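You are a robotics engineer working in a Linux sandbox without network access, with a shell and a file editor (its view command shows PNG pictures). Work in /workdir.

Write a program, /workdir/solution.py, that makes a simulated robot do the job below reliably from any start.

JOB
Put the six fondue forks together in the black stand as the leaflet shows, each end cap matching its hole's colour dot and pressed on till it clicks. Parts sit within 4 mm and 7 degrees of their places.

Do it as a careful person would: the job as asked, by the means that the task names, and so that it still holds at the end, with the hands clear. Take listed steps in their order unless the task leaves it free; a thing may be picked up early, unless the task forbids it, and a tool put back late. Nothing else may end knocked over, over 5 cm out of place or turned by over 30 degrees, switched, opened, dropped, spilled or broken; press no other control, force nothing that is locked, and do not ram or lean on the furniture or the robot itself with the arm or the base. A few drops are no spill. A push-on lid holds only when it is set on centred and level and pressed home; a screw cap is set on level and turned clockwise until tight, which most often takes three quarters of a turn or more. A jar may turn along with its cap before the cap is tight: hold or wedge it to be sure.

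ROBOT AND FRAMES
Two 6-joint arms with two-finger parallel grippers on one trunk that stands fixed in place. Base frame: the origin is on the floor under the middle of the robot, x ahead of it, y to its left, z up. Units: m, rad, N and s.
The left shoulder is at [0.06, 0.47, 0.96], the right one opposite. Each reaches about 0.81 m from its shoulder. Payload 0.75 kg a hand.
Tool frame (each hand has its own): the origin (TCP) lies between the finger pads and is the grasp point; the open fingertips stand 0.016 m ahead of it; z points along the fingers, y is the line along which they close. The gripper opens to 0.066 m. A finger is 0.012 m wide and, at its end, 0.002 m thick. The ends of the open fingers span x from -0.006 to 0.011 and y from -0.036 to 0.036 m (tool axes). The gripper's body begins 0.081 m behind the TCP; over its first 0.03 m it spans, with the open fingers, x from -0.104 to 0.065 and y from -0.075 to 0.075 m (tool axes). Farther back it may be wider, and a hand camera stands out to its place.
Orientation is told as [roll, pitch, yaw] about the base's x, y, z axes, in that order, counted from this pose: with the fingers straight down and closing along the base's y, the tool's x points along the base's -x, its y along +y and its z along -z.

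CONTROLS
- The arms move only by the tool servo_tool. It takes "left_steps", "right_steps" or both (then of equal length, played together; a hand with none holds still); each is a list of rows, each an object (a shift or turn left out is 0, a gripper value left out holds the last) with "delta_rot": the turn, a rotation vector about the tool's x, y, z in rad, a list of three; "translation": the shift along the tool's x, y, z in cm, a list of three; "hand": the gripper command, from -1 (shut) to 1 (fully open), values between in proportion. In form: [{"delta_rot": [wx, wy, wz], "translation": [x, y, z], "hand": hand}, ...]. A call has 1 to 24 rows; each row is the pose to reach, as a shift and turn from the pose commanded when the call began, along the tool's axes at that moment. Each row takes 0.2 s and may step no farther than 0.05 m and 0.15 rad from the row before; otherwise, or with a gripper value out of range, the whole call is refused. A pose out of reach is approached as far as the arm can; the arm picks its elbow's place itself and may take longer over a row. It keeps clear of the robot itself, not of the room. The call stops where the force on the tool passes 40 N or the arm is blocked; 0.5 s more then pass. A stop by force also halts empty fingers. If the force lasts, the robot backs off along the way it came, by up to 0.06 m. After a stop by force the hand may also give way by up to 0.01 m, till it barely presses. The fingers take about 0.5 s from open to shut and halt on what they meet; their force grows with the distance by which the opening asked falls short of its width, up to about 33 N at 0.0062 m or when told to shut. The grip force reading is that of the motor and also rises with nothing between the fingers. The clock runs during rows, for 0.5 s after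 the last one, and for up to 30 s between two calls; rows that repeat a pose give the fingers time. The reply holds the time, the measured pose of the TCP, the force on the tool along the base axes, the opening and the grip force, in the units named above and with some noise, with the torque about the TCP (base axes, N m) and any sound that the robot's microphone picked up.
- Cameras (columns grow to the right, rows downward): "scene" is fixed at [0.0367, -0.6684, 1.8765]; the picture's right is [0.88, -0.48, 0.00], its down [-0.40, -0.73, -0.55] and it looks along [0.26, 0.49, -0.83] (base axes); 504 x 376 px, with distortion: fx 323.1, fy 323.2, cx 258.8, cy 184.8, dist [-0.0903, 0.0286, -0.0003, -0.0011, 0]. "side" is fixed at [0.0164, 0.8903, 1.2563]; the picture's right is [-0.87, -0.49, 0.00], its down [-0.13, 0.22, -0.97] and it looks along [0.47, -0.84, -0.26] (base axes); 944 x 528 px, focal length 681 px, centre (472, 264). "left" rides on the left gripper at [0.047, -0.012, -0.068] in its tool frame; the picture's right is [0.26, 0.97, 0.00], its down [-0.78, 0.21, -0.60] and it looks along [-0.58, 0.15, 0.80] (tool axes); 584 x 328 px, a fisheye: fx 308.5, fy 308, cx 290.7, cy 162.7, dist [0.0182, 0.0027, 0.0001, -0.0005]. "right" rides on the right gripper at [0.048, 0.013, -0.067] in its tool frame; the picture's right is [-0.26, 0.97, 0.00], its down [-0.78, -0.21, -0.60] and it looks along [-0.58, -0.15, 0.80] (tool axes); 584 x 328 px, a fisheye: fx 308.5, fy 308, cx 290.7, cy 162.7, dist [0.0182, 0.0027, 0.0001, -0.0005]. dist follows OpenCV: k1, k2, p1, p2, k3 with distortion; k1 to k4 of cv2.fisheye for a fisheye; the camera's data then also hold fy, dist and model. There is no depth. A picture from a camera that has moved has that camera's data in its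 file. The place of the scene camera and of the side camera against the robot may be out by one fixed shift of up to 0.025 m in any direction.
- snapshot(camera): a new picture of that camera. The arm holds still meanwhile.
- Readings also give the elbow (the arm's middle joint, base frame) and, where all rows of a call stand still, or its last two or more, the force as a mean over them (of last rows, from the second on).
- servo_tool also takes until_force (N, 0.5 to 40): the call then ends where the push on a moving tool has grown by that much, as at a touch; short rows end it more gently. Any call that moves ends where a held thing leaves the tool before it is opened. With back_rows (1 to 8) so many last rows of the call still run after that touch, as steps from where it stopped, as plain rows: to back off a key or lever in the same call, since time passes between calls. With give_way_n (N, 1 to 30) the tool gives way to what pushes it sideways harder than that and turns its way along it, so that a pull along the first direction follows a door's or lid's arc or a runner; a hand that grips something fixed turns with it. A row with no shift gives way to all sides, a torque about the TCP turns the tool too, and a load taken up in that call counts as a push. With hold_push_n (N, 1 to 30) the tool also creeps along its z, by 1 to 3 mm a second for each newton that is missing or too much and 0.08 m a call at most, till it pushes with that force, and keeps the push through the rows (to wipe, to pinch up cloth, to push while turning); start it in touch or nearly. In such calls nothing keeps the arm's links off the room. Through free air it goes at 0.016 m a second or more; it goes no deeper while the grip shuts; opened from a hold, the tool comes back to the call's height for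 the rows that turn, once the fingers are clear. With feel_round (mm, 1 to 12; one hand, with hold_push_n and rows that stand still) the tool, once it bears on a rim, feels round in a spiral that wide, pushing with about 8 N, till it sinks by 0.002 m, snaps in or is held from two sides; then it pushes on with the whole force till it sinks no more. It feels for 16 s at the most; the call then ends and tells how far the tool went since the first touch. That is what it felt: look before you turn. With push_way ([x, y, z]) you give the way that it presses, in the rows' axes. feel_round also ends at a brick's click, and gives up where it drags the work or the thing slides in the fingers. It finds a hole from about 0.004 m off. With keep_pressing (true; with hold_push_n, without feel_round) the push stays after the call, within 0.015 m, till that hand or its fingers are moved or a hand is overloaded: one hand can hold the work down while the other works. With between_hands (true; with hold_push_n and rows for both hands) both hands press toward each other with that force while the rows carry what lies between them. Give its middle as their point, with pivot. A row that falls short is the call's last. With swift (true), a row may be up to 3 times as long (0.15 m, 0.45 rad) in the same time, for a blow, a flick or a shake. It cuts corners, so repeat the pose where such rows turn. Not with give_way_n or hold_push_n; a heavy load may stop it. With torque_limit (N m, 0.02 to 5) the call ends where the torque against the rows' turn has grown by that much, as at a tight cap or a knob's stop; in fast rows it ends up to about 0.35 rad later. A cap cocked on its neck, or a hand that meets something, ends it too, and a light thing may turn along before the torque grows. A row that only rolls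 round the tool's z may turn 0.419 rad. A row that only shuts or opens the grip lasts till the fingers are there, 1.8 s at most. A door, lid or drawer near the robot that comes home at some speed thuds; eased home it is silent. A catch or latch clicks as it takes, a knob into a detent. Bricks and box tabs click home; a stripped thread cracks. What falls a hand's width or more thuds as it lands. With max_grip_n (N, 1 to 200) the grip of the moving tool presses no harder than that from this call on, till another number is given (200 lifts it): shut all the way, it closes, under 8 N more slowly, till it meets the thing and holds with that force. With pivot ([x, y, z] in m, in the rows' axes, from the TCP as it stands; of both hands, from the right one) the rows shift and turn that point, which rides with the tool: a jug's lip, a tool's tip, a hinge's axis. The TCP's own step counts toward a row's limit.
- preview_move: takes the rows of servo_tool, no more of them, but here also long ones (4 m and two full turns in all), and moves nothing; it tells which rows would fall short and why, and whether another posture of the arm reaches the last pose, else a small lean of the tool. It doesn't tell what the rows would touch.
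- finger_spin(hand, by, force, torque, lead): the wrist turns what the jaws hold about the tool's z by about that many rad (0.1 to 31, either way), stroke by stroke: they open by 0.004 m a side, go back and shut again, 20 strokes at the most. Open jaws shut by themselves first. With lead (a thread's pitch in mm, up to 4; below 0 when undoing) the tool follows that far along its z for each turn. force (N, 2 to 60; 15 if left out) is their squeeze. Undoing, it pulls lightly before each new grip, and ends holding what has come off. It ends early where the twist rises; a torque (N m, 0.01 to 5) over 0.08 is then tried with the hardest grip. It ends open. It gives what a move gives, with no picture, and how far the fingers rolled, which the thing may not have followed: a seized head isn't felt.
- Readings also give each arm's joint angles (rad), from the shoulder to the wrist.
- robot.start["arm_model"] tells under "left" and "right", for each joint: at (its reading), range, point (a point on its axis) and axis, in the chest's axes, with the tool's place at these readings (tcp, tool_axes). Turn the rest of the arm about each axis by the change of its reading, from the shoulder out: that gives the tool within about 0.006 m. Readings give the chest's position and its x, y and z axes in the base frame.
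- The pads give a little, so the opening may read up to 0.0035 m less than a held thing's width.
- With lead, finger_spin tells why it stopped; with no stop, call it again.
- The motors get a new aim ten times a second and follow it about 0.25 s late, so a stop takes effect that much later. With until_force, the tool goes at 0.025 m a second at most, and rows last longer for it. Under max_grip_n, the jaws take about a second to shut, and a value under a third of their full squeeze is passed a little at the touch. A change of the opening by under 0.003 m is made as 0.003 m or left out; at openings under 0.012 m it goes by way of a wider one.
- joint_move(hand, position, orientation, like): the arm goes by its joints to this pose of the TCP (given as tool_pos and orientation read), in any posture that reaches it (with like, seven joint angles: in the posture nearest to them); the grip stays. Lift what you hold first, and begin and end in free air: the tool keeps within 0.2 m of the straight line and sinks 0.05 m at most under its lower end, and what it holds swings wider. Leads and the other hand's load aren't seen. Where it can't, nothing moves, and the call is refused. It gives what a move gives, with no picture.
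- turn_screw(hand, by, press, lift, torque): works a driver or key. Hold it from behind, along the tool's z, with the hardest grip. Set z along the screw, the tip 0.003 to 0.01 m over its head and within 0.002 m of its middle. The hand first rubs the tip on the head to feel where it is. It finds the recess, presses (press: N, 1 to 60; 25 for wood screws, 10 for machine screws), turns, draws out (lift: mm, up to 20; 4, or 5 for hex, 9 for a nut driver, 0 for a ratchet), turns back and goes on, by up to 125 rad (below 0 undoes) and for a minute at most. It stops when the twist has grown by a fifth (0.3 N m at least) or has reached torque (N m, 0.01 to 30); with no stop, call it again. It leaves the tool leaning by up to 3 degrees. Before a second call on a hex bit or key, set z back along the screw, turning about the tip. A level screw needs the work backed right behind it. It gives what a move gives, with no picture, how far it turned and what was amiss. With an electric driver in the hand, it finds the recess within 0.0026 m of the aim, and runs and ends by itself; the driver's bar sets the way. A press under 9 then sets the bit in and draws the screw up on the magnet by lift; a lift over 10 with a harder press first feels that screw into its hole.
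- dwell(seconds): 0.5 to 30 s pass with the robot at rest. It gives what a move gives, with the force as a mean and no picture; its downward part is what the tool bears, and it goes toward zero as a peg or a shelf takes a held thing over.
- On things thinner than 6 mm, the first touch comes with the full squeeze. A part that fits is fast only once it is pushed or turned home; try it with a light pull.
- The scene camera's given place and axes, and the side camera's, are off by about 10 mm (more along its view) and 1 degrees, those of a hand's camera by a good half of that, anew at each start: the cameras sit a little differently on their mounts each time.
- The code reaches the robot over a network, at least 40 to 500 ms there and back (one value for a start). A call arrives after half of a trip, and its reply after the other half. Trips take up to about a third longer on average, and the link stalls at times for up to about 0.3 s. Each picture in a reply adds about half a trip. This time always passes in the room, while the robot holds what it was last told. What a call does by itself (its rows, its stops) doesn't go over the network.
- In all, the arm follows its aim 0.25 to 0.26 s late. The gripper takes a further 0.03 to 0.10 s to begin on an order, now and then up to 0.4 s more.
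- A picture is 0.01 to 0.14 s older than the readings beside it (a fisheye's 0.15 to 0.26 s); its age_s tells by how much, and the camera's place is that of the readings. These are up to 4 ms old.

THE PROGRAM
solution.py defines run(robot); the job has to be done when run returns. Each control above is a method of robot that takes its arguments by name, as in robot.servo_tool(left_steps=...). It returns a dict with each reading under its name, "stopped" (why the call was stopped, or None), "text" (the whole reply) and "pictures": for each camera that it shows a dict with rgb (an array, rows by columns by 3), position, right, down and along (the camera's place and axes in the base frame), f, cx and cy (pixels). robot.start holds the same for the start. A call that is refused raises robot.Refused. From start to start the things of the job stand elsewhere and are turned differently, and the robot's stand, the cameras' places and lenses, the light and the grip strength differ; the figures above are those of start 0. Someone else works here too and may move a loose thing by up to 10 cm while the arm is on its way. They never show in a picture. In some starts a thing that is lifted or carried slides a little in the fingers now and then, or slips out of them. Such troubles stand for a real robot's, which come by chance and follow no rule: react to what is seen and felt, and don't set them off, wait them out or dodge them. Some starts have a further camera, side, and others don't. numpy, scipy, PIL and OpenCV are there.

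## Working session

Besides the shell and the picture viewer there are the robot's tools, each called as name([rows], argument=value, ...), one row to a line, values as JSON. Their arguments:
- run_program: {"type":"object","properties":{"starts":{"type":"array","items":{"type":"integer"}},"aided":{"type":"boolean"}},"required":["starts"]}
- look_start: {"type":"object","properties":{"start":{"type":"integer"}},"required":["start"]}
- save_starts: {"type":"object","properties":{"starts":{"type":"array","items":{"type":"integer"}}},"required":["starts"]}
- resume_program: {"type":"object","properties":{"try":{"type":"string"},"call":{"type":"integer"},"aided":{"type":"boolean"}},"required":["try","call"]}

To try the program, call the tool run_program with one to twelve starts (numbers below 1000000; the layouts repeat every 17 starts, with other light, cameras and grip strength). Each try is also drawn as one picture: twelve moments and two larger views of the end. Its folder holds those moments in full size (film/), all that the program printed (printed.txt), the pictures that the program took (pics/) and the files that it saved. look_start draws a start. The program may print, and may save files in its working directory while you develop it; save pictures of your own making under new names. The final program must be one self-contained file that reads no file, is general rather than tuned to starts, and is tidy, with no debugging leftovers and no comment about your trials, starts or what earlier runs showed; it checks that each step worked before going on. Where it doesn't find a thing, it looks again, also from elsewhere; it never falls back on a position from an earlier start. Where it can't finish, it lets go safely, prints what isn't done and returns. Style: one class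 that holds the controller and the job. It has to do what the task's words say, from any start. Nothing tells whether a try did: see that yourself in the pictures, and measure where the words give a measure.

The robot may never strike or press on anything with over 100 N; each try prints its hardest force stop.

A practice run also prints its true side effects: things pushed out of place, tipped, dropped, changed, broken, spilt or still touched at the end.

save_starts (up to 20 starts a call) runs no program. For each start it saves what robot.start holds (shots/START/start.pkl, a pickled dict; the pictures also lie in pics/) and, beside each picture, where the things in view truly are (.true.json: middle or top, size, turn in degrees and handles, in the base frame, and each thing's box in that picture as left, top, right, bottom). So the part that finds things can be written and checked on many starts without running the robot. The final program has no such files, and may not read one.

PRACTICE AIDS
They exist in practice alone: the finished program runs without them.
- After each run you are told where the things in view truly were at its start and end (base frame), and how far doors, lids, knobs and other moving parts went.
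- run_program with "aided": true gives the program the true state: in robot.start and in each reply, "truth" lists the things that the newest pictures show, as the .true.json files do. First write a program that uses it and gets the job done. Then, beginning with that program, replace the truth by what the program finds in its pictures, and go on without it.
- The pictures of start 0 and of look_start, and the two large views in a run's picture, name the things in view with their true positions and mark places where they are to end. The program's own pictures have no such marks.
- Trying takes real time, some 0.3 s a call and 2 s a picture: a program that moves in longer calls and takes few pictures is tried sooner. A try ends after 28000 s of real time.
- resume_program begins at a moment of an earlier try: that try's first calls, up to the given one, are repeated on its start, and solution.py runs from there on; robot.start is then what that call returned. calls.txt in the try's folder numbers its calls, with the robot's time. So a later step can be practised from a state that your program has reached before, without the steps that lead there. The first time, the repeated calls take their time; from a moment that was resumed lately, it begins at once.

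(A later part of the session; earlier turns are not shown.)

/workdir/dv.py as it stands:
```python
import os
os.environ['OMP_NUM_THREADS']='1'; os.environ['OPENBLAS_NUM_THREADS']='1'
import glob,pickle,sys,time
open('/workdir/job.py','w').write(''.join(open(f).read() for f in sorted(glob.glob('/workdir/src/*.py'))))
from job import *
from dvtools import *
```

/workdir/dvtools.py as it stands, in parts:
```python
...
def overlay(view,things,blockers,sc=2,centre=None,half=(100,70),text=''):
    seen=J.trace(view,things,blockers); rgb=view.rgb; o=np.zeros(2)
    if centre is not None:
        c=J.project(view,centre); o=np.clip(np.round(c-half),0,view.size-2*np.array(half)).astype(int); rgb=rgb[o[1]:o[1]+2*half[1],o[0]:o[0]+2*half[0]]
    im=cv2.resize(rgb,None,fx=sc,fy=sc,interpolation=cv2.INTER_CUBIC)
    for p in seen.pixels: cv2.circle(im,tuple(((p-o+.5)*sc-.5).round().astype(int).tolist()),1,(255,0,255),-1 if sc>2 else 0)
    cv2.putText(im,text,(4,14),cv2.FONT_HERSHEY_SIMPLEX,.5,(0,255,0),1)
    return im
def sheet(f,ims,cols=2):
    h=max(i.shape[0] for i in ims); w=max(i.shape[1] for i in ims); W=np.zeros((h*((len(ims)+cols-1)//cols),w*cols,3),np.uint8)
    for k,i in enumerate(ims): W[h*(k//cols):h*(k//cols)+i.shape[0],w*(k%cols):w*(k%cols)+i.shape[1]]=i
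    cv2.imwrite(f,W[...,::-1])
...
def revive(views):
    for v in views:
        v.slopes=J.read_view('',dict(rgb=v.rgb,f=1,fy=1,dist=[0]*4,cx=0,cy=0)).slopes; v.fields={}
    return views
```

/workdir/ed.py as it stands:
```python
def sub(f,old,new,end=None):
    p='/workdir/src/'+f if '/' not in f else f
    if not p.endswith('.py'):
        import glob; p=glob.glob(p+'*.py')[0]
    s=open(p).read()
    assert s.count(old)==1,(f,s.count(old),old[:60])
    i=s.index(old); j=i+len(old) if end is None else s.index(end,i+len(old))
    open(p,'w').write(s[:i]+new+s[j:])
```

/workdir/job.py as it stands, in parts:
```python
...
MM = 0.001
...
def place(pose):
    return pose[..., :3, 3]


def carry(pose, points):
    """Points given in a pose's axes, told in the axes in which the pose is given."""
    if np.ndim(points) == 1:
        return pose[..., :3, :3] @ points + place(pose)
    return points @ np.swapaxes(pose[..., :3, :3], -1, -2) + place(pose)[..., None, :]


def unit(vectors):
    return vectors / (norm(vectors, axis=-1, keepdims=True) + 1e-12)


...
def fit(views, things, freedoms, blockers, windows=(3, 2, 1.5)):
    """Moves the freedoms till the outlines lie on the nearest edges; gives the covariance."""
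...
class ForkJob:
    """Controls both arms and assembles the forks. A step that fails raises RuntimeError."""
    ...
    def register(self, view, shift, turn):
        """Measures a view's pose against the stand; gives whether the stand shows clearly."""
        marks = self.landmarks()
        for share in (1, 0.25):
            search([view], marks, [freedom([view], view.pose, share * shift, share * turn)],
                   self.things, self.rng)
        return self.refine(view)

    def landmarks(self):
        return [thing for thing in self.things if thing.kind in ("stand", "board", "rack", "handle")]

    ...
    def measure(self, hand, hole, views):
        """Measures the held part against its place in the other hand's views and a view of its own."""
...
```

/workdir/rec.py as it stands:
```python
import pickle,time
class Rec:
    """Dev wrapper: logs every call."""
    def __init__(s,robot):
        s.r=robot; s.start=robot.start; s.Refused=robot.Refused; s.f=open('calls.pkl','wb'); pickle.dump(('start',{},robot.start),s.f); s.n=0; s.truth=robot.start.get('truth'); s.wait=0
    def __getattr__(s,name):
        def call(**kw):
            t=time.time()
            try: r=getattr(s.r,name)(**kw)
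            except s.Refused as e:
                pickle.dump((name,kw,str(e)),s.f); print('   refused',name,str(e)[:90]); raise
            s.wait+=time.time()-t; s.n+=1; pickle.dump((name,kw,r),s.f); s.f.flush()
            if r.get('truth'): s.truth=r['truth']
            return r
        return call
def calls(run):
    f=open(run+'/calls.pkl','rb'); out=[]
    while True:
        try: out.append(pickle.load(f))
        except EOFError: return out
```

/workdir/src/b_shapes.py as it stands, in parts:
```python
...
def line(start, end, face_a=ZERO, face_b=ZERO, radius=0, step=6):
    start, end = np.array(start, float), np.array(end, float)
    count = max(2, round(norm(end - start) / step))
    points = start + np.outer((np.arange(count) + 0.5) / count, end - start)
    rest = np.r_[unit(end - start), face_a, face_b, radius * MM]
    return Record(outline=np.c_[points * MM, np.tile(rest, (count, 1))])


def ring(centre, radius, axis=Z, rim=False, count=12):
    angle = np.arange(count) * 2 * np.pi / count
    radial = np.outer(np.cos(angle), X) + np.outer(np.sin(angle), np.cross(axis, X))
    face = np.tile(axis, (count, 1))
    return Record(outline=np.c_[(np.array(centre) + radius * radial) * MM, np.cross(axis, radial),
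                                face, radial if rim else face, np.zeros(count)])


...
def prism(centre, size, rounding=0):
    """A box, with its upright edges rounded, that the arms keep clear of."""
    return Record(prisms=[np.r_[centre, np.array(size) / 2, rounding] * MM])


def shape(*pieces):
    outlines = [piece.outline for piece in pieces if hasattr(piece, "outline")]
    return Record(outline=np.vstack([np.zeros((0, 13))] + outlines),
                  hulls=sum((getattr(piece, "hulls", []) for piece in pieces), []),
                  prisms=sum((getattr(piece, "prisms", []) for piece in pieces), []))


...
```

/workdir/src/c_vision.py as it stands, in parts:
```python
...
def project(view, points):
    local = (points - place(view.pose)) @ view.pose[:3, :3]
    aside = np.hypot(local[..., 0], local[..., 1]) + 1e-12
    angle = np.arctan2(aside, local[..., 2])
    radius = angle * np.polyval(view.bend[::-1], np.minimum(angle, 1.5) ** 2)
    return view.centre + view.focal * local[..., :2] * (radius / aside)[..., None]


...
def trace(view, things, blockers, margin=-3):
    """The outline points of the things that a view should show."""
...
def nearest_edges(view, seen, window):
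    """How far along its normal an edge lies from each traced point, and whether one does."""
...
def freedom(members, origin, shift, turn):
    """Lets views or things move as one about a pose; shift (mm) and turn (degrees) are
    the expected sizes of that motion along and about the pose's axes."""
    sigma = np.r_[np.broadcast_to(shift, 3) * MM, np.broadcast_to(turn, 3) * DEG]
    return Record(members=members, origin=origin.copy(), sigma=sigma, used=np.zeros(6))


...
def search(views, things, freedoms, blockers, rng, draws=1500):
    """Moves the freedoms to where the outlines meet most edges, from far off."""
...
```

run_program(starts=[0,3,6,7,9,13], aided=true)

```text
start 0: the program ran to its end; ended at 435 s after 189 calls; force stops 0; side effects: none; picture: runs/013_start0/film.png
truly, at the start (base frame, m): fork stand middle [0.505, -0.01, 0.97], turned -90.0 degrees; fork stem middle [0.406, -0.243, 1.023], turned -66.0 degrees; fork handle middle [0.386, 0.118, 0.953], turned -87.0 degrees; fork stem middle [0.445, -0.226, 1.023], turned -66.0 degrees; fork handle middle [0.388, 0.076, 0.953], turned -87.0 degrees; fork stem middle [0.423, -0.279, 1.023], turned -66.0 degrees; fork handle middle [0.39, 0.034, 0.953], turned -87.0 degrees; fork stem middle [0.461, -0.262, 1.023], turned -66.0 degrees; fork handle middle [0.392, -0.008, 0.953], turned -87.0 degrees; fork stem middle [0.439, -0.316, 1.023], turned -66.0 degrees; fork handle middle [0.394, -0.05, 0.953], turned -87.0 degrees; fork stem middle [0.477, -0.299, 1.023], turned -66.0 degrees; fork handle middle [0.396, -0.092, 0.953], turned -87.0 degrees; end cap middle [0.346, -0.011, 0.92], turned -87.0 degrees; end cap middle [0.351, -0.095, 0.92], turned -87.0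 degrees; end cap middle [0.319, 0.186, 0.908], turned -13.0 degrees
truly, at the end (base frame, m): fork stand middle [0.505, -0.01, 0.97], turned -90.0 degrees; fork stem middle [0.505, 0.095, 1.033], turned 4.0 degrees; fork handle middle [0.505, 0.094, 1.093], turned -68.0 degrees; fork stem middle [0.443, -0.226, 1.023], turned -65.0 degrees; fork handle middle [0.388, 0.076, 0.953], turned -87.0 degrees; fork stem middle [0.422, -0.28, 1.023], turned -65.0 degrees; fork handle middle [0.39, 0.034, 0.953], turned -87.0 degrees; fork stem middle [0.46, -0.262, 1.023], turned -65.0 degrees; fork handle middle [0.392, -0.008, 0.953], turned -87.0 degrees; fork stem middle [0.439, -0.316, 1.023], turned -65.0 degrees; fork handle middle [0.394, -0.05, 0.953], turned -87.0 degrees; fork stem middle [0.477, -0.298, 1.023], turned -65.0 degrees; fork handle middle [0.396, -0.092, 0.953], turned -87.0 degrees; end cap middle [0.505, 0.095, 1.143], turned -82.0 degrees; end cap middle [0.351, -0.094, 0.92], turned -87.0 degrees; end cap middle [0.319, 0.186, 0.908], turned -13.0 degrees
[6 c189 519s/609s]

start 3: the program ran to its end; ended at 457 s after 197 calls; force stops 0; side effects: none; picture: runs/013_start3/film.png
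truly, at the start (base frame, m): fork stand middle [0.505, 0.04, 0.97], turned -90.0 degrees; fork stem middle [0.377, -0.142, 1.023], turned -104.0 degrees; fork handle middle [0.373, 0.17, 0.953], turned -86.0 degrees; fork stem middle [0.417, -0.153, 1.023], turned -104.0 degrees; fork handle middle [0.376, 0.128, 0.953], turned -86.0 degrees; fork stem middle [0.367, -0.181, 1.023], turned -104.0 degrees; fork handle middle [0.378, 0.086, 0.953], turned -86.0 degrees; fork stem middle [0.408, -0.191, 1.023], turned -104.0 degrees; fork handle middle [0.381, 0.044, 0.953], turned -86.0 degrees; fork stem middle [0.357, -0.22, 1.023], turned -104.0 degrees; fork handle middle [0.383, 0.002, 0.953], turned -86.0 degrees; fork stem middle [0.398, -0.23, 1.023], turned -104.0 degrees; fork handle middle [0.386, -0.04, 0.953], turned -86.0 degrees; end cap middle [0.335, 0.041, 0.92], turned -86.0 degrees; end cap middle [0.331, -0.03, 0.92], turned 7.0 degrees; end cap middle [0.336, 0.253, 0.908], turned 66.0 degrees
truly, at the end (base frame, m): fork stand middle [0.505, 0.04, 0.97], turned -90.0 degrees; fork stem middle [0.505, -0.065, 1.033], turned -45.0 degrees; fork handle middle [0.373, 0.17, 0.953], turned -86.0 degrees; fork stem middle [0.417, -0.153, 1.023], turned -104.0 degrees; fork handle middle [0.375, 0.128, 0.953], turned -86.0 degrees; fork stem middle [0.367, -0.181, 1.023], turned -104.0 degrees; fork handle middle [0.378, 0.086, 0.953], turned -86.0 degrees; fork stem middle [0.408, -0.191, 1.023], turned -104.0 degrees; fork handle middle [0.381, 0.044, 0.953], turned -86.0 degrees; fork stem middle [0.357, -0.22, 1.023], turned -104.0 degrees; fork handle middle [0.383, 0.002, 0.953], turned -86.0 degrees; fork stem middle [0.398, -0.23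, 1.023], turned -104.0 degrees; fork handle middle [0.505, -0.065, 1.093], turned -79.0 degrees; end cap middle [0.505, -0.065, 1.143], turned -100.0 degrees; end cap middle [0.331, -0.03, 0.92], turned 7.0 degrees; end cap middle [0.336, 0.253, 0.908], turned 66.0 degrees
[6 c197 525s/628s]

start 6: the program ran to its end; ended at 418 s after 194 calls; force stops 0; side effects: none; picture: runs/013_start6/film.png
truly, at the start (base frame, m): fork stand middle [0.574, 0.159, 0.97], turned -91.0 degrees; fork stem middle [0.402, -0.069, 1.023], turned -104.0 degrees; fork handle middle [0.445, 0.281, 0.953], turned -92.0 degrees; fork stem middle [0.443, -0.079, 1.023], turned -104.0 degrees; fork handle middle [0.443, 0.239, 0.953], turned -92.0 degrees; fork stem middle [0.393, -0.108, 1.023], turned -104.0 degrees; fork handle middle [0.442, 0.197, 0.953], turned -92.0 degrees; fork stem middle [0.433, -0.118, 1.023], turned -104.0 degrees; fork handle middle [0.44, 0.155, 0.953], turned -92.0 degrees; fork stem middle [0.383, -0.146, 1.023], turned -104.0 degrees; fork handle middle [0.439, 0.113, 0.953], turned -92.0 degrees; fork stem middle [0.424, -0.157, 1.023], turned -104.0 degrees; fork handle middle [0.438, 0.071, 0.953], turned -92.0 degrees; end cap middle [0.395, 0.157, 0.92], turned -92.0 degrees; end cap middle [0.56, -0.046, 0.908], turned 134.0 degrees; end cap middle [0.362, 0.339, 0.908], turned -44.0 degrees
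truly, at the end (base frame, m): fork stand middle [0.574, 0.159, 0.97], turned -91.0 degrees; fork stem middle [0.572, 0.053, 1.033], turned -24.0 degrees; fork handle middle [0.445, 0.282, 0.953], turned -92.0 degrees; fork stem middle [0.443, -0.079, 1.023], turned -104.0 degrees; fork handle middle [0.443, 0.24, 0.953], turned -92.0 degrees; fork stem middle [0.393, -0.108, 1.023], turned -104.0 degrees; fork handle middle [0.442, 0.198, 0.953], turned -92.0 degrees; fork stem middle [0.433, -0.118, 1.023], turned -104.0 degrees; fork handle middle [0.44, 0.156, 0.953], turned -92.0 degrees; fork stem middle [0.383, -0.146, 1.023], turned -104.0 degrees; fork handle middle [0.439, 0.114, 0.953], turned -92.0 degrees; fork stem middle [0.424, -0.157, 1.023], turned -104.0 degrees; fork handle middle [0.573, 0.053, 1.093], turned -110.0 degrees; end cap middle [0.572, 0.053, 1.143], turned -155.0 degrees; end cap middle [0.56, -0.046, 0.908], turned 134.0 degrees; end cap middle [0.362, 0.339, 0.908], turned -44.0 degrees
[6 c194 493s/562s]

start 7: the program ran to its end; ended at 529 s after 211 calls; force stops 0; side effects: none; picture: runs/013_start7/film.png
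truly, at the start (base frame, m): fork stand middle [0.505, 0.09, 0.97], turned -90.0 degrees; fork stem middle [0.396, -0.125, 1.023], turned -88.0 degrees; fork handle middle [0.38, 0.199, 0.953], turned -88.0 degrees; fork stem middle [0.438, -0.123, 1.023], turned -88.0 degrees; fork handle middle [0.382, 0.157, 0.953], turned -88.0 degrees; fork stem middle [0.397, -0.165, 1.023], turned -88.0 degrees; fork handle middle [0.384, 0.115, 0.953], turned -88.0 degrees; fork stem middle [0.439, -0.163, 1.023], turned -88.0 degrees; fork handle middle [0.386, 0.073, 0.953], turned -88.0 degrees; fork stem middle [0.399, -0.205, 1.023], turned -88.0 degrees; fork handle middle [0.387, 0.031, 0.953], turned -88.0 degrees; fork stem middle [0.441, -0.203, 1.023], turned -88.0 degrees; fork handle middle [0.389, -0.011, 0.953], turned -88.0 degrees; end cap middle [0.34, 0.071, 0.92], turned -88.0 degrees; end cap middle [0.499, -0.088, 0.908], turned 171.0 degrees; end cap middle [0.329, 0.231, 0.908], turned -133.0 degrees
truly, at the end (base frame, m): fork stand middle [0.505, 0.09, 0.97], turned -90.0 degrees; fork stem middle [0.505, -0.015, 1.033], turned -24.0 degrees; fork handle middle [0.504, -0.015, 1.093], turned -128.0 degrees; fork stem middle [0.438, -0.123, 1.023], turned -88.0 degrees; fork handle middle [0.382, 0.157, 0.953], turned -88.0 degrees; fork stem middle [0.397, -0.165, 1.023], turned -88.0 degrees; fork handle middle [0.384, 0.115, 0.953], turned -88.0 degrees; fork stem middle [0.439, -0.163, 1.023], turned -88.0 degrees; fork handle middle [0.385, 0.073, 0.953], turned -88.0 degrees; fork stem middle [0.399, -0.205, 1.023], turned -88.0 degrees; fork handle middle [0.387, 0.031, 0.953], turned -88.0 degrees; fork stem middle [0.441, -0.203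, 1.023], turned -88.0 degrees; fork handle middle [0.389, -0.011, 0.953], turned -88.0 degrees; end cap middle [0.505, -0.015, 1.143], turned -96.0 degrees; end cap middle [0.499, -0.088, 0.908], turned 171.0 degrees; end cap middle [0.329, 0.231, 0.908], turned -133.0 degrees
[6 c211 621s/716s]

start 9: the program ran to its end; ended at 458 s after 203 calls; force stops 0; side effects: none; picture: runs/013_start9/film.png
truly, at the start (base frame, m): fork stand middle [0.482, 0.001, 0.97], turned -87.0 degrees; fork stem middle [0.431, -0.254, 1.023], turned -81.0 degrees; fork handle middle [0.397, 0.115, 0.953], turned -90.0 degrees; fork stem middle [0.472, -0.248, 1.023], turned -81.0 degrees; fork handle middle [0.397, 0.073, 0.953], turned -90.0 degrees; fork stem middle [0.437, -0.293, 1.023], turned -81.0 degrees; fork handle middle [0.397, 0.031, 0.953], turned -90.0 degrees; fork stem middle [0.479, -0.287, 1.023], turned -81.0 degrees; fork handle middle [0.397, -0.011, 0.953], turned -90.0 degrees; fork stem middle [0.443, -0.333, 1.023], turned -81.0 degrees; fork handle middle [0.397, -0.053, 0.953], turned -90.0 degrees; fork stem middle [0.485, -0.327, 1.023], turned -81.0 degrees; fork handle middle [0.397, -0.095, 0.953], turned -90.0 degrees; end cap middle [0.351, -0.011, 0.92], turned -90.0 degrees; end cap middle [0.407, -0.153, 0.908], turned 37.0 degrees; end cap middle [0.307, 0.145, 0.908], turned -68.0 degrees
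truly, at the end (base frame, m): fork stand middle [0.482, 0.001, 0.97], turned -87.0 degrees; fork stem middle [0.431, -0.254, 1.023], turned -81.0 degrees; fork handle middle [0.48, 0.065, 1.093], turned -113.0 degrees; fork stem middle [0.472, -0.248, 1.023], turned -81.0 degrees; fork handle middle [0.397, 0.073, 0.953], turned -90.0 degrees; fork stem middle [0.437, -0.294, 1.023], turned -81.0 degrees; fork handle middle [0.397, 0.031, 0.953], turned -90.0 degrees; fork stem middle [0.479, -0.287, 1.023], turned -81.0 degrees; fork handle middle [0.397, -0.011, 0.953], turned -90.0 degrees; fork stem middle [0.479, 0.065, 1.033], turned -43.0 degrees; fork handle middle [0.397, -0.053, 0.953], turned -90.0 degrees; fork stem middle [0.485, -0.327, 1.023], turned -81.0 degrees; fork handle middle [0.397, -0.095, 0.953], turned -90.0 degrees; end cap middle [0.479, 0.065, 1.143], turned -158.0 degrees; end cap middle [0.407, -0.153, 0.908], turned 37.0 degrees; end cap middle [0.307, 0.145, 0.908], turned -68.0 degrees
[6 c203 516s/599s]

start 13: the program ran to its end; ended at 418 s after 192 calls; force stops 0; side effects: none; picture: runs/013_start13/film.png
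truly, at the start (base frame, m): fork stand middle [0.505, -0.11, 0.97], turned -90.0 degrees; fork stem middle [0.387, -0.364, 1.023], turned -76.0 degrees; fork handle middle [0.397, 0.015, 0.953], turned -90.0 degrees; fork stem middle [0.428, -0.354, 1.023], turned -76.0 degrees; fork handle middle [0.397, -0.027, 0.953], turned -90.0 degrees; fork stem middle [0.397, -0.403, 1.023], turned -76.0 degrees; fork handle middle [0.397, -0.069, 0.953], turned -90.0 degrees; fork stem middle [0.438, -0.393, 1.023], turned -76.0 degrees; fork handle middle [0.397, -0.111, 0.953], turned -90.0 degrees; fork stem middle [0.407, -0.442, 1.023], turned -76.0 degrees; fork handle middle [0.397, -0.153, 0.953], turned -90.0 degrees; fork stem middle [0.448, -0.432, 1.023], turned -76.0 degrees; fork handle middle [0.397, -0.195, 0.953], turned -90.0 degrees; end cap middle [0.355, -0.146, 0.92], turned -128.0 degrees; end cap middle [0.327, -0.227, 0.907], turned 125.0 degrees; end cap middle [0.323, 0.02, 0.908], turned -66.0 degrees
truly, at the end (base frame, m): fork stand middle [0.505, -0.11, 0.97], turned -90.0 degrees; fork stem middle [0.505, -0.005, 1.033], turned -11.0 degrees; fork handle middle [0.397, 0.015, 0.953], turned -90.0 degrees; fork stem middle [0.428, -0.354, 1.023], turned -76.0 degrees; fork handle middle [0.397, -0.027, 0.953], turned -90.0 degrees; fork stem middle [0.397, -0.403, 1.023], turned -76.0 degrees; fork handle middle [0.397, -0.069, 0.953], turned -90.0 degrees; fork stem middle [0.438, -0.393, 1.023], turned -76.0 degrees; fork handle middle [0.397, -0.111, 0.953], turned -90.0 degrees; fork stem middle [0.407, -0.442, 1.023], turned -76.0 degrees; fork handle middle [0.397, -0.153, 0.953], turned -90.0 degrees; fork stem middle [0.448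, -0.431, 1.023], turned -76.0 degrees; fork handle middle [0.504, -0.005, 1.093], turned -68.0 degrees; end cap middle [0.505, -0.005, 1.143], turned -82.0 degrees; end cap middle [0.327, -0.227, 0.907], turned 125.0 degrees; end cap middle [0.323, 0.02, 0.908], turned -66.0 degrees
[6 c192 506s/601s]
```

```bash
cd /workdir && for k in 0 3 6 7 9 13; do echo == $k; cut -c1-200 runs/013_start$k/log.txt | grep -A40 'PLAN cap' | grep -v SAVED | sed 's/eyes.*true-est/te/'; done | cut -c1-170; grep -h "lower to 8[0-9]\|lower to 10[0-9]" runs/013_start*/log.txt | cut -c1-60
```

```text
== 0
[4 c150 404s/492s] PLAN cap left cap 382 [340. -11. 912.] -> 0 ease 0.26 tilt 30 h 12
    settle [-2.3  0.2  1. ] -> [ 0.1  1.2 -0.3] ang 0.13 n 1
[5 c156 417s/505s]  spot q 0.69 moved [3.56 0.71 0.  ] cam [-0.33 -0.63  0.59] true-est [-3.6 -0.7  0. ] tilt 0
    settle [-0.5  0.8  0.3] -> [-0.4 -0.  -1.1] ang 0.29 n 2
    grip 13.7 mm 33 N
[6 c173 468s/557s]  meas q [0.72 0.56 0.56] off [ 1.8 -1.2 21.3] -> [-0.2 -4.6 22. ] tilt 1.1 seat 0.5 te [-0.9 -1.3 -0.5] tilt 1
    settle [-0.4 -0.7  0.4] -> [-0.2  0.1 -0.7] ang 0.21 n 2
    lower to -0: [-1.1 -0.   2.6] F [3.1, -3.4, 1.6] w 13.7
      press 4 [-0.7  0.7  2.4] F [-1.3, 1.8, 7.9] aside [-0.29 -0.26  0.  ] tilt 0.2 w 0.0137
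      press 8 [-0.2  0.2  2.2] F [-2.1, 1.3, 12.3] aside [-0.37 -0.35  0.  ] tilt 0.3 w 0.0137
    !! None {'heard': 'snap'}
      press 12 [-0.1  0.4  1. ] F [-0.7, 0.6, 15.1] aside [-0.52 -0.4   0.  ] tilt 0.4 w 0.0137
      press 16 [-0.3  0.1  0.9] F [0.4, 0.9, 18.3] aside [-0.58 -0.51  0.  ] tilt 0.4 w 0.0137
      press 20 [-0.3  0.1  0.8] F [1.4, -0.3, 23.2] aside [-0.63 -0.61  0.  ] tilt 0.4 w 0.0137
      press 24 [-0.2 -0.2  0.7] F [-4.0, 6.9, 21.7] aside [-0.55 -0.68  0.  ] tilt 0.5 w 0.0137
      press 28 [-0.2 -0.3  0.3] F [-2.6, 4.2, 25.2] aside [-0.45 -0.74  0.  ] tilt 0.6 w 0.0137
      press 32 [ 1.2  0.3 -6.1] F [-0.9, 1.6, 28.4] aside [-0.53 -0.28  0.  ] tilt 1.2 w 0.0133
== 3
[4 c156 411s/512s] PLAN cap right cap 382 [336.  45. 912.] -> 5 ease 0.26 tilt 30 h 12
    settle [ 0.1  1.  -0.6] -> [ 0.1  1.  -0.6] ang 0.31 n 0
[5 c161 422s/524s]  spot q 0.67 moved [3.5  0.78 0.  ] cam [-1.16 -0.32 -0.44] true-est [-3.5 -0.8  0. ] tilt 0
    settle [ 0.7 -0.6  0.8] -> [-0.1 -0.  -0.4] ang 0.18 n 2
    grip 13.7 mm 34 N
[6 c176 464s/567s]  meas q [0.69 0.71 0.56] off [-0.   0.5 23.8] -> [ 2.5 -0.5 23.9] tilt 0.5 seat 0.7 te [-2.3  0.8 -0.2] tilt 0
    settle [ 0.5  1.1 -2.5] -> [0.3 0.4 1.7] ang 0.14 n 7
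    lower to -0: [-0.1  0.3  2.6] F [5.0, 5.9, 3.5] w 13.7
      press 4 [-0.2  0.4  2.6] F [-0.6, -1.5, 7.2] aside [-0.19 -0.08  0.  ] tilt 0.2 w 0.0137
      press 8 [0.2 0.5 2.6] F [0.6, -0.8, 11.8] aside [-0.42  0.02  0.  ] tilt 0.1 w 0.0137
      press 12 [0.3 0.5 2.6] F [-0.4, -1.5, 13.2] aside [-0.65  0.15  0.  ] tilt 0.2 w 0.0137
    !! None {'heard': 'snap'}
      press 16 [0.7 0.4 1.5] F [-1.8, -3.6, 16.9] aside [-0.82  0.44  0.  ] tilt 0.3 w 0.0137
      press 20 [0.9 0.3 0.7] F [-2.5, -4.3, 19.2] aside [-0.95  0.8   0.  ] tilt 0.5 w 0.0133
      press 24 [-0.   0.1 -3.1] F [1.0, 0.4, 23.3] aside [-0.97  0.78  0.  ] tilt 0.9 w 0.0133
      press 28 [ 0.3 -0.1 -5.3] F [0.2, -1.8, 25.2] aside [-0.91  0.91  0.  ] tilt 1.2 w 0.0133
      press 32 [ 0.3 -0.1 -5.5] F [0.6, -3.3, 27.9] aside [-0.85  1.03  0.  ] tilt 1.2 w 0.0133
== 6
[4 c154 383s/450s] PLAN cap left cap 382 [391. 153. 912.] -> 5 ease 0.26 tilt 30 h 12
    settle [ 2.5 -1.2  1.3] -> [ 0.3 -1.2  0.9] ang 0.21 n 1
[5 c160 393s/461s]  spot q 0.69 moved [3.24 2.28 0.  ] cam [-0.    0.1   0.11] true-est [-4.3 -2.3  0. ] tilt 0
    settle [ 0.1  1.9 -1.4] -> [ 0.1 -0.6  0.5] ang 0.47 n 4
    grip 13.5 mm 33 N
[6 c178 435s/504s]  meas q [0.72 0.71 0.49] off [-1.2  1.9 32.7] -> [-2.9  1.5 31.1] tilt 1.0 seat 0.5 te [-1.9 -0.  -0.6] tilt 0
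    settle [0.9 0.1 0.7] -> [-0.2 -0.1 -0.7] ang 0.26 n 2
    lower to -0: [-0.1  0.2  2.4] F [7.5, -6.2, 4.3] w 13.5
      press 4 [0.  0.2 2.2] F [3.5, -3.5, 9.2] aside [-0.09  0.01  0.  ] tilt 0.4 w 0.0135
      press 8 [ 0.1 -0.3  2. ] F [-3.2, 2.6, 8.8] aside [0.01 0.03 0.  ] tilt 0.4 w 0.0135
    !! None {'heard': 'snap'}
      press 12 [-0.6  0.8  0.9] F [-0.1, -0.5, 14.9] aside [-0.31 -0.2   0.  ] tilt 0.5 w 0.0135
      press 16 [-0.8  1.   0.9] F [3.8, -2.0, 20.8] aside [-0.71 -0.53  0.  ] tilt 0.4 w 0.0135
      press 20 [-0.7  0.9  0.8] F [0.9, 0.1, 21.7] aside [-1.07 -0.8   0.  ] tilt 0.5 w 0.0135
      press 24 [-0.8  0.7  0.4] F [2.3, 1.0, 24.8] aside [-1.34 -1.11  0.  ] tilt 0.4 w 0.0135
      press 28 [-0.3  0.1 -4.4] F [0.1, 2.0, 24.7] aside [-1.37 -1.24  0.  ] tilt 1.1 w 0.0135
      press 32 [ -0.2   1.3 -47.5] F [0.2, 2.1, 16.9] aside [-1.73 -1.28  0.  ] tilt 6.2 w 0.0127
== 7
[4 c168 500s/593s] PLAN cap right cap 382 [340.  72. 912.] -> 5 ease 0.26 tilt 30 h 12
    settle [-0.3 -1.6  0.7] -> [-0.3 -1.6  0.7] ang 0.43 n 0
[5 c174 516s/610s]  spot q 0.66 moved [2.51 1.83 0.  ] cam [-0.63  0.05  0.11] true-est [-2.5 -1.8  0. ] tilt 0
    settle [-1.1  0.7  1. ] -> [-0.4  0.3 -0.4] ang 0.24 n 1
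    grip 13.9 mm 28 N
[6 c190 565s/661s]  meas q [0.7  0.77 0.66] off [ 0.1  0.3 20.9] -> [-0.6 -0.9 21.5] tilt 2.7 seat 1.0 te [-1.8 -0.4  0.2] tilt 2
    settle [-0.7  2.3 -3.1] -> [-0.  -0.6 -0. ] ang 0.22 n 7
    lower to -0: [1.  1.  2.7] F [5.9, 7.1, 4.3] w 13.9
      press 4 [1.  0.6 2.4] F [-2.8, -4.4, 5.6] aside [-0.27  0.39  0.  ] tilt 0.7 w 0.0139
      press 8 [0.1 0.2 2.3] F [0.0, 1.9, 11.9] aside [-0.37  0.43  0.  ] tilt 0.7 w 0.0139
      press 12 [ 0.1 -0.1  2.1] F [-1.6, -3.3, 12.8] aside [-0.35  0.46  0.  ] tilt 0.8 w 0.0139
    !! None {'heard': 'snap'}
      press 16 [-0.4 -0.8  1.3] F [-1.5, -4.0, 16.4] aside [-0.03  0.3   0.  ] tilt 1.1 w 0.0139
      press 20 [-0.4 -0.8  1.3] F [-1.5, -2.2, 20.0] aside [0.28 0.14 0.  ] tilt 1.0 w 0.0139
      press 24 [-0.5 -0.4 -2.3] F [-2.0, -2.0, 22.4] aside [ 0.45 -0.06  0.  ] tilt 1.4 w 0.0139
      press 28 [ -1.3   1.4 -34.4] F [0.6, 1.5, 17.4] aside [ 0.15 -0.59  0.  ] tilt 5.0 w 0.0129
      press 32 [ -0.6   0.6 -49.4] F [-0.8, -0.7, 15.3] aside [ 0.28 -0.86  0.  ] tilt 6.9 w 0.0129
== 9
[4 c160 412s/493s] PLAN cap left cap 382 [350.  -5. 912.] -> 1 ease 0.26 tilt 30 h 12
    settle [-2.4 -0.8  2.7] -> [-0.9  0.2  1.6] ang 0.26 n 1
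[5 c166 425s/507s]  spot q 0.70 moved [2.29 0.11 0.  ] cam [ 0.25 -0.38  0.42] true-est [-2.3 -0.1  0. ] tilt 0
    settle [ 0.6  2.  -0.2] -> [-0.3  0.3  0.5] ang 0.25 n 3
    grip 13.6 mm 33 N
[6 c183 466s/549s]  meas q [0.81 0.72 0.53] off [-0.1  0.3 24. ] -> [-2.4 -1.5 22.7] tilt 0.4 seat 1.2 te [-1.2 -0.4 -0.2] tilt 1
    settle [ 0.8 -0.2 -2.6] -> [ 0.4 -0.   0.4] ang 0.27 n 6
    lower to -0: [ 0.6 -1.1  2.9] F [4.7, -4.3, 3.7] w 13.6
      press 4 [ 0.5 -0.2  2.5] F [-3.4, 2.1, 6.0] aside [0.05 0.19 0.  ] tilt 1.0 w 0.0136
      press 8 [1.3 0.4 2.2] F [0.1, 1.0, 11.0] aside [-0.15  0.68  0.  ] tilt 1.1 w 0.0136
    !! None {'heard': 'snap'}
      press 12 [0.8 0.9 1.2] F [-1.6, 0.8, 15.0] aside [-0.53  0.96  0.  ] tilt 0.9 w 0.0136
      press 16 [0.6 0.8 1.1] F [-2.7, 0.6, 18.3] aside [-0.87  1.17  0.  ] tilt 0.9 w 0.0136
      press 20 [0.6 0.8 1. ] F [-0.6, 0.3, 23.1] aside [-1.23  1.37  0.  ] tilt 0.9 w 0.0136
      press 24 [-0.7  0.  -1. ] F [-2.2, 3.1, 22.1] aside [-1.23  1.12  0.  ] tilt 0.7 w 0.0136
      press 28 [ -1.2  -0.  -37.5] F [1.0, -1.5, 15.8] aside [-0.99  0.88  0.  ] tilt 5.1 w 0.013
      press 32 [ -1.5  -0.4 -40.4] F [1.6, -2.2, 17.9] aside [-0.57  0.56  0.  ] tilt 5.3 w 0.0128
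== 13
[4 c153 397s/490s] PLAN cap right cap 382 [ 359. -152.  912.] -> 0 ease 0.26 tilt 30 h 12
    settle [ 0.8 -2.1 -0.4] -> [-0.7  0.4  0.2] ang 0.23 n 1
[5 c159 409s/503s]  spot q 0.59 moved [ 3.3  -1.19  0.  ] cam [-0.98  1.27  0.38] true-est [-3.3  1.2  0. ] tilt 0
    settle [-0.4 -0.2 -0.8] -> [-0.4 -0.2 -0.8] ang 0.18 n 0
    grip 13.5 mm 33 N
[6 c172 447s/541s]  meas q [0.69 0.4  0.65] off [ 0.2  0.8 23.2] -> [ 1.  -1.9 24. ] tilt 1.4 seat 1.2 te [-3.9  0.9 -0.3] tilt 1
    settle [-0.3  0.4 -1. ] -> [-0.   0.1 -0.8] ang 0.43 n 6
    lower to -0: [-0.4 -0.2  3.3] F [6.7, 6.8, 4.9] w 13.5
      press 4 [-0.3 -0.6  2.9] F [-2.4, -2.6, 7.3] aside [ 0.23 -0.1   0.  ] tilt 0.9 w 0.0135
      press 8 [-0.4 -0.5  2.8] F [0.5, 0.4, 12.9] aside [ 0.42 -0.24  0.  ] tilt 0.9 w 0.0135
    !! None {'heard': 'snap'}
      press 12 [0.4 0.2 2.1] F [1.2, 0.9, 15.4] aside [ 0.33 -0.06  0.  ] tilt 1.1 w 0.0135
      press 16 [0.2 0.2 2.1] F [2.6, 4.0, 20.4] aside [0.22 0.03 0.  ] tilt 1.1 w 0.0135
      press 20 [0.5 0.3 2. ] F [0.4, -0.1, 21.9] aside [0.08 0.24 0.  ] tilt 1.2 w 0.0135
      press 24 [ 0.3 -0.3  1. ] F [0.9, 0.9, 25.8] aside [0.21 0.38 0.  ] tilt 1.3 w 0.0135
      press 28 [ 0.8 -0.2 -5.3] F [-1.5, -3.6, 26.4] aside [0.34 0.67 0.  ] tilt 1.8 w 0.0129
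      press 32 [ 0.9 -0.1 -5.4] F [-3.2, -3.6, 29.0] aside [0.42 1.   0.  ] tilt 1.8 w 0.0129
    lower to 107: [ -0.7   0.1 103.3] F [4.9, 9.0, 0.5] w 1.
    lower to 82: [ 0.3  0.1 82.1] F [5.0, -6.2, 2.1] w 12.9
    lower to 107: [ -0.4  -0.9 103.7] F [4.5, 8.9, 2.1] w 1.
    lower to 82: [-1.3 -1.1 80.8] F [5.2, 9.6, 3.2] w 13.9
    lower to 107: [  0.2  -0.4 103.1] F [4.9, -8.0, 0.3] w 0
    lower to 82: [-0.8  0.  81. ] F [5.3, 6.6, 3.4] w 13.7
    lower to 107: [  2.4  -0.5 105.8] F [3.6, -4.8, 0.9] w 2
    lower to 82: [ 1.1  0.7 82.1] F [6.2, -8.1, 3.6] w 13.8
    lower to 107: [ -1.2   2.  115.5] F [3.2, -4.7, 4.0] w 1
    lower to 107: [ -1.1   2.  105. ] F [4.6, -4.9, 0.9] w 1
    lower to 82: [-1.  -0.  80.2] F [7.9, -5.8, 1.9] w 13.0
    lower to 107: [ -0.1   1.5 106.2] F [4.3, 6.8, 1.4] w 3.
    lower to 82: [-0.2  0.1 80.7] F [3.7, -4.9, 3.6] w 13.0
```

```bash
cd /workdir && cat > ld.py <<'E'
from dv import *
from devjob import Dev
def load(f):
    d,kw=pickle.load(open(f,'rb')); j=ForkJob.__new__(ForkJob); vars(j).update(d)
    for v in kw.values():
        for w in (v if isinstance(v,list) else [v]):
            if hasattr(w,'rgb'): revive([w])
    return j,Record(**kw)
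def same(j,part): return [t for t in j.things if t.name==part.name][0]
E
python3 - <<'E'
from ld import *
ims=[]
for k in (0,3,9):
    j,a=load('runs/013_start%d/005_spot.pkl'%k); p=same(j,a.part); v=a.view
    near=[t for t in j.landmarks()]; cam=freedom([v],v.pose,1.5,.2); search([v],near,[cam],j.things,j.rng,500); fit([v],near,[cam],j.things)
    ims.append(overlay(v,[p],j.things,8,carry(p.pose,8*MM*Z),(37,37)))
for k in (0,3,9):
    j,a=load('runs/013_start%d/006_meas.pkl'%k); p=j.arms[a.hand].held; v=a.own
    ims.append(overlay(v,[],j.things,4,carry(p.pose,0*MM*Z),(74,74)) if 0 else cv2.resize((lambda c:v.rgb[max(0,c[1]-90):max(0,c[1]-90)+148,c[0]-74:c[0]+74])(project(v,place(p.pose)).astype(int)),None,fx=4,fy=4,interpolation=cv2.INTER_CUBIC))
sheet('t.jpg',ims,3)
E
```

```text
(no output)
```

View /workdir/t.jpg

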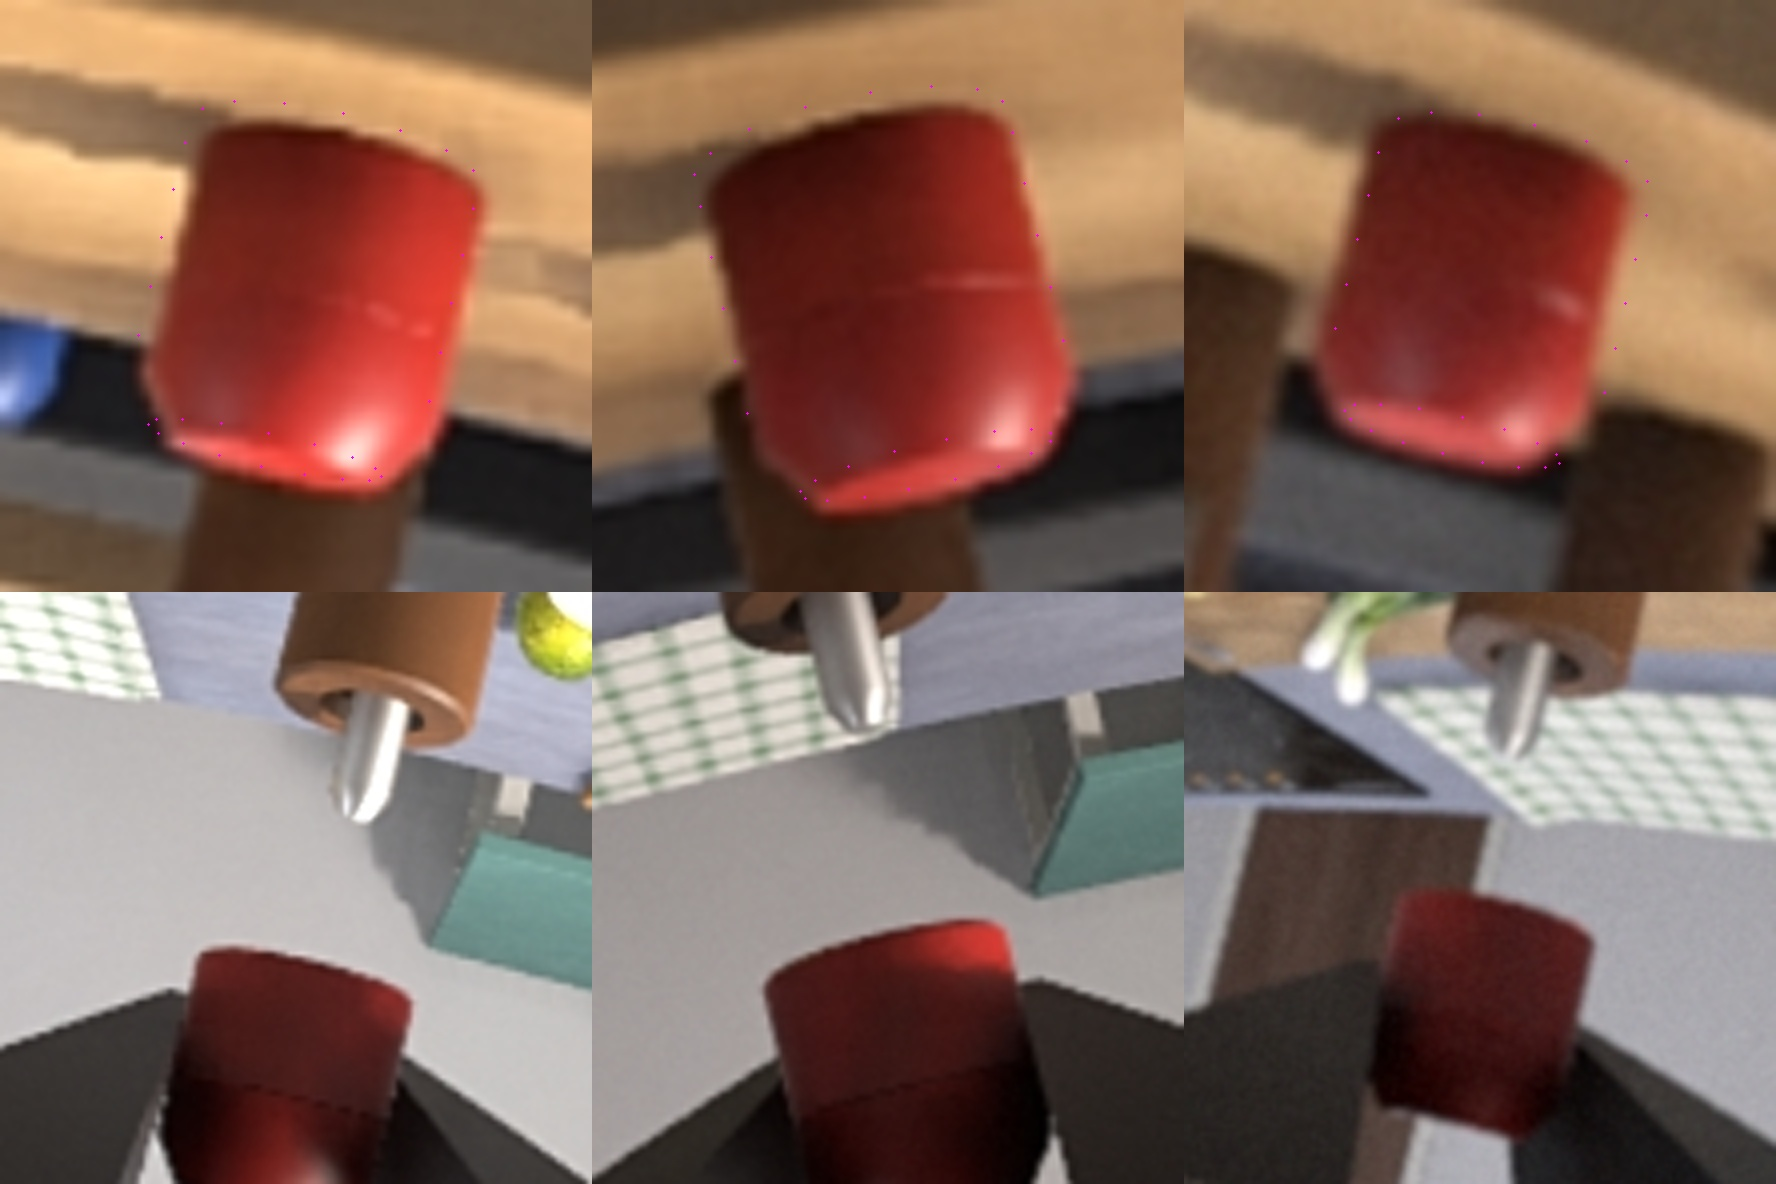

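```bash
cd /workdir && cat > an3.py <<'E'
from ld import *
import collections
R=collections.defaultdict(list)
def probe(v,pose,name,piece,blockers,kind):
    t=Record(name='x',shape=shape(piece),pose=pose); seen=trace(v,[t],blockers)
    if len(seen.points)<4: return
    miss,found=nearest_edges(v,seen,2.5)
    loc=carry(inv(pose),seen.points)
    out=(unit(loc*(1,1,0)) if kind=='r' else np.tile(Z,(len(loc),1)))@pose[:3,:3].T
    rate=((project(v,seen.points+1e-4*out)-seen.pixels)*seen.normals).sum(1)*10
    ok=found&(abs(rate)>.3)
    if kind=='r':
        side=np.sign(np.cross(loc,carry(inv(pose),place(v.pose)))[:,2])
        a,b=ok&(side>0),ok&(side<0)
        if a.sum()>1 and b.sum()>1: R[name].append((np.median((miss/rate)[a])+np.median((miss/rate)[b]))/2)
    elif ok.sum()>1: R[name].append(np.median((miss/rate)[ok]))
for f in sorted(glob.glob('runs/013_*/*_meas.pkl')):
    j,a=load(f); j.snap=lambda h:a.own; j.measure(a.hand,a.hole,a.views); p=j.arms[a.hand].held
    for v in a.views+[a.own]:
        o='own ' if v is a.own else 'obs '
        for t in [p]+j.forks[a.hole]:
            n=o+('held ' if t is p else 'seat ')+t.kind
            bl=[x for x in j.things]
            if t.kind=='stem':
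                for nm,pc in dict(tang=rod(12,99,2.1,2),collar=rod(1,10,7.45,1),shaft=rod(-95,-25,1.5,2),neck=rod(-13,-1,3.5,1)).items(): probe(v,t.pose,n+' '+nm,pc,[b for b in bl if b is not t],'r')
                probe(v,t.pose,n+' top',line(103*Z-.5*X,103*Z+.5*X,step=.3),[b for b in bl if b is not t],'z')
            elif t.kind=='handle':
                probe(v,t.pose,n+' r',rod(0,82,7.4,2),bl,'r'); probe(v,t.pose,n+' top',ring(82*Z,7.4,Z,True,32),bl,'z'); probe(v,t.pose,n+' bot',ring(ZERO,7.4,-Z,True,32),bl,'z')
            else:
                probe(v,t.pose,n+' r',rod(0,13,7.5,1),bl,'r'); probe(v,t.pose,n+' top',ring(16*Z,6,Z,True,32),bl,'z'); probe(v,t.pose,n+' bot',ring(ZERO,7.5,-Z,True,32),bl,'z')
for k in sorted(R): print('%-26s n%2d med %.2f'%(k,len(R[k]),np.median(R[k])),np.array(R[k])[:12])
E
python3 an3.py
```

```text
obs held cap bot           n12 med 0.01 [-0.03  0.26  0.06 -0.16 -0.03  0.31 -0.01  0.03 -0.12  0.38  0.04 -0.05]
obs held cap r             n12 med -0.14 [-0.09 -0.03 -0.36  0.01 -0.19 -0.45 -0.28  0.03 -0.   -0.61 -0.35  0.05]
obs held cap top           n 4 med 0.04 [-0.    0.24  0.09 -0.08]
obs held handle bot        n12 med 0.05 [ 0.17  0.01  0.08 -0.03  0.07  0.03 -0.06  0.11  0.08 -0.11  0.11 -0.08]
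obs held handle r          n12 med -0.12 [-0.27 -0.56 -0.05 -0.39 -0.05 -0.29 -0.15 -0.46 -0.08 -0.07 -0.07 -0.1 ]
obs held handle top        n 8 med -0.12 [-0.14 -0.32 -0.23 -0.11 -0.06  0.04 -0.31  0.06]
obs held stem collar       n11 med -0.05 [ 0.19 -0.14  0.24  0.12  0.27 -0.41  0.3  -0.48 -0.05 -0.11 -0.46]
obs held stem neck         n12 med 0.33 [ 1.5   0.32  1.35  0.34  0.06 -0.05  0.95 -0.3  -0.65  0.43  0.4  -0.34]
obs held stem shaft        n12 med -0.05 [-0.24  0.06  0.05  0.32 -0.12 -0.39 -0.03  0.11  0.03 -0.13 -0.55 -0.07]
obs held stem tang         n11 med -0.25 [-0.57 -0.62 -0.06  0.02 -0.25  0.34 -0.6   0.41 -0.96  0.11 -0.82]
obs seat handle bot        n 5 med -0.38 [-0.53 -0.38  0.24 -0.74 -0.14]
obs seat handle r          n12 med -0.12 [-0.31 -0.38 -0.08  0.06 -0.07 -0.1  -0.26 -0.1  -0.08 -0.25 -0.17 -0.14]
obs seat handle top        n12 med 0.12 [ 0.08  0.37  0.08 -0.41  0.19  0.13  0.17  0.12 -0.04  0.28  0.23  0.03]
obs seat stem collar       n 8 med -0.29 [-1.48 -0.15  0.07 -1.11 -0.05 -0.54 -0.07 -0.43]
obs seat stem shaft        n 4 med 0.15 [0.3  0.07 0.23 0.08]
obs seat stem tang         n23 med -0.03 [ 0.32  0.41  0.15 -0.18 -0.52 -0.68 -0.61  0.07 -0.67  0.15  0.03  0.18]
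own held cap bot           n 6 med 0.03 [ 0.04  0.04 -0.03  0.03 -0.02  0.09]
own held cap r             n 6 med -0.05 [-0.04 -0.08  0.03 -0.17 -0.06  0.1 ]
own held cap top           n 5 med -0.07 [-0.07 -0.1   0.02  0.02 -0.14]
own held handle r          n 6 med 0.00 [ 0.01 -0.01 -0.    0.01  0.04 -0.03]
own held handle top        n 6 med -0.02 [ 0.02 -0.06 -0.02 -0.   -0.03 -0.01]
own held stem tang         n 6 med -0.03 [ 0.14 -0.24 -0.03 -0.03 -0.22  0.09]
own seat handle r          n 3 med 0.13 [0.06 0.19 0.13]
own seat handle top        n 6 med 0.08 [ 0.15  0.12 -0.02 -0.12  0.18  0.05]
own seat stem tang         n 5 med 0.06 [ 0.29 -0.11  0.14  0.06 -0.46]
```

```bash
cd /workdir && python3 - <<'E'
from ed import sub
sub('b_','''HANDLE = shape(rod(0, 82, 7.4), ring(82 * Z, 7.4, Z, True, 16), ring(ZERO, 7.4, -Z, True, 16))
CAP = shape(rod(0, 13, 7.5, 2.5), ring(16 * Z, 6, Z, True, 16), ring(ZERO, 7.5, -Z, True, 16),
            prism(14.5 * Z, (14, 14, 3), 7))''','''HANDLE = shape(rod(0, 82, 7.3), ring(82 * Z, 7.3, Z, True, 16), ring(ZERO, 7.3, -Z, True, 16))
CAP = shape(rod(0, 13.3, 7.3, 2.2), ring(16 * Z, 5.6, Z, True, 16), ring(ZERO, 7.3, -Z, True, 16),
            prism(14.5 * Z, (14, 14, 3), 7))''')
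E
python3 - <<'E'
from ld import *
ims=[]
for k in (13,6):
    j,a=load('runs/013_start%d/capviews.pkl'%k)
    for v in a.views:
        ok=j.register(v,3,.5); ims.append(overlay(v,[],j.things,1) if 0 else cv2.putText(v.rgb.copy(),'%.2f'%v.quality,(4,14),0,.5,(0,255,0),1))
sheet('t.jpg',ims,3)
E
```

```text
(no output)
```

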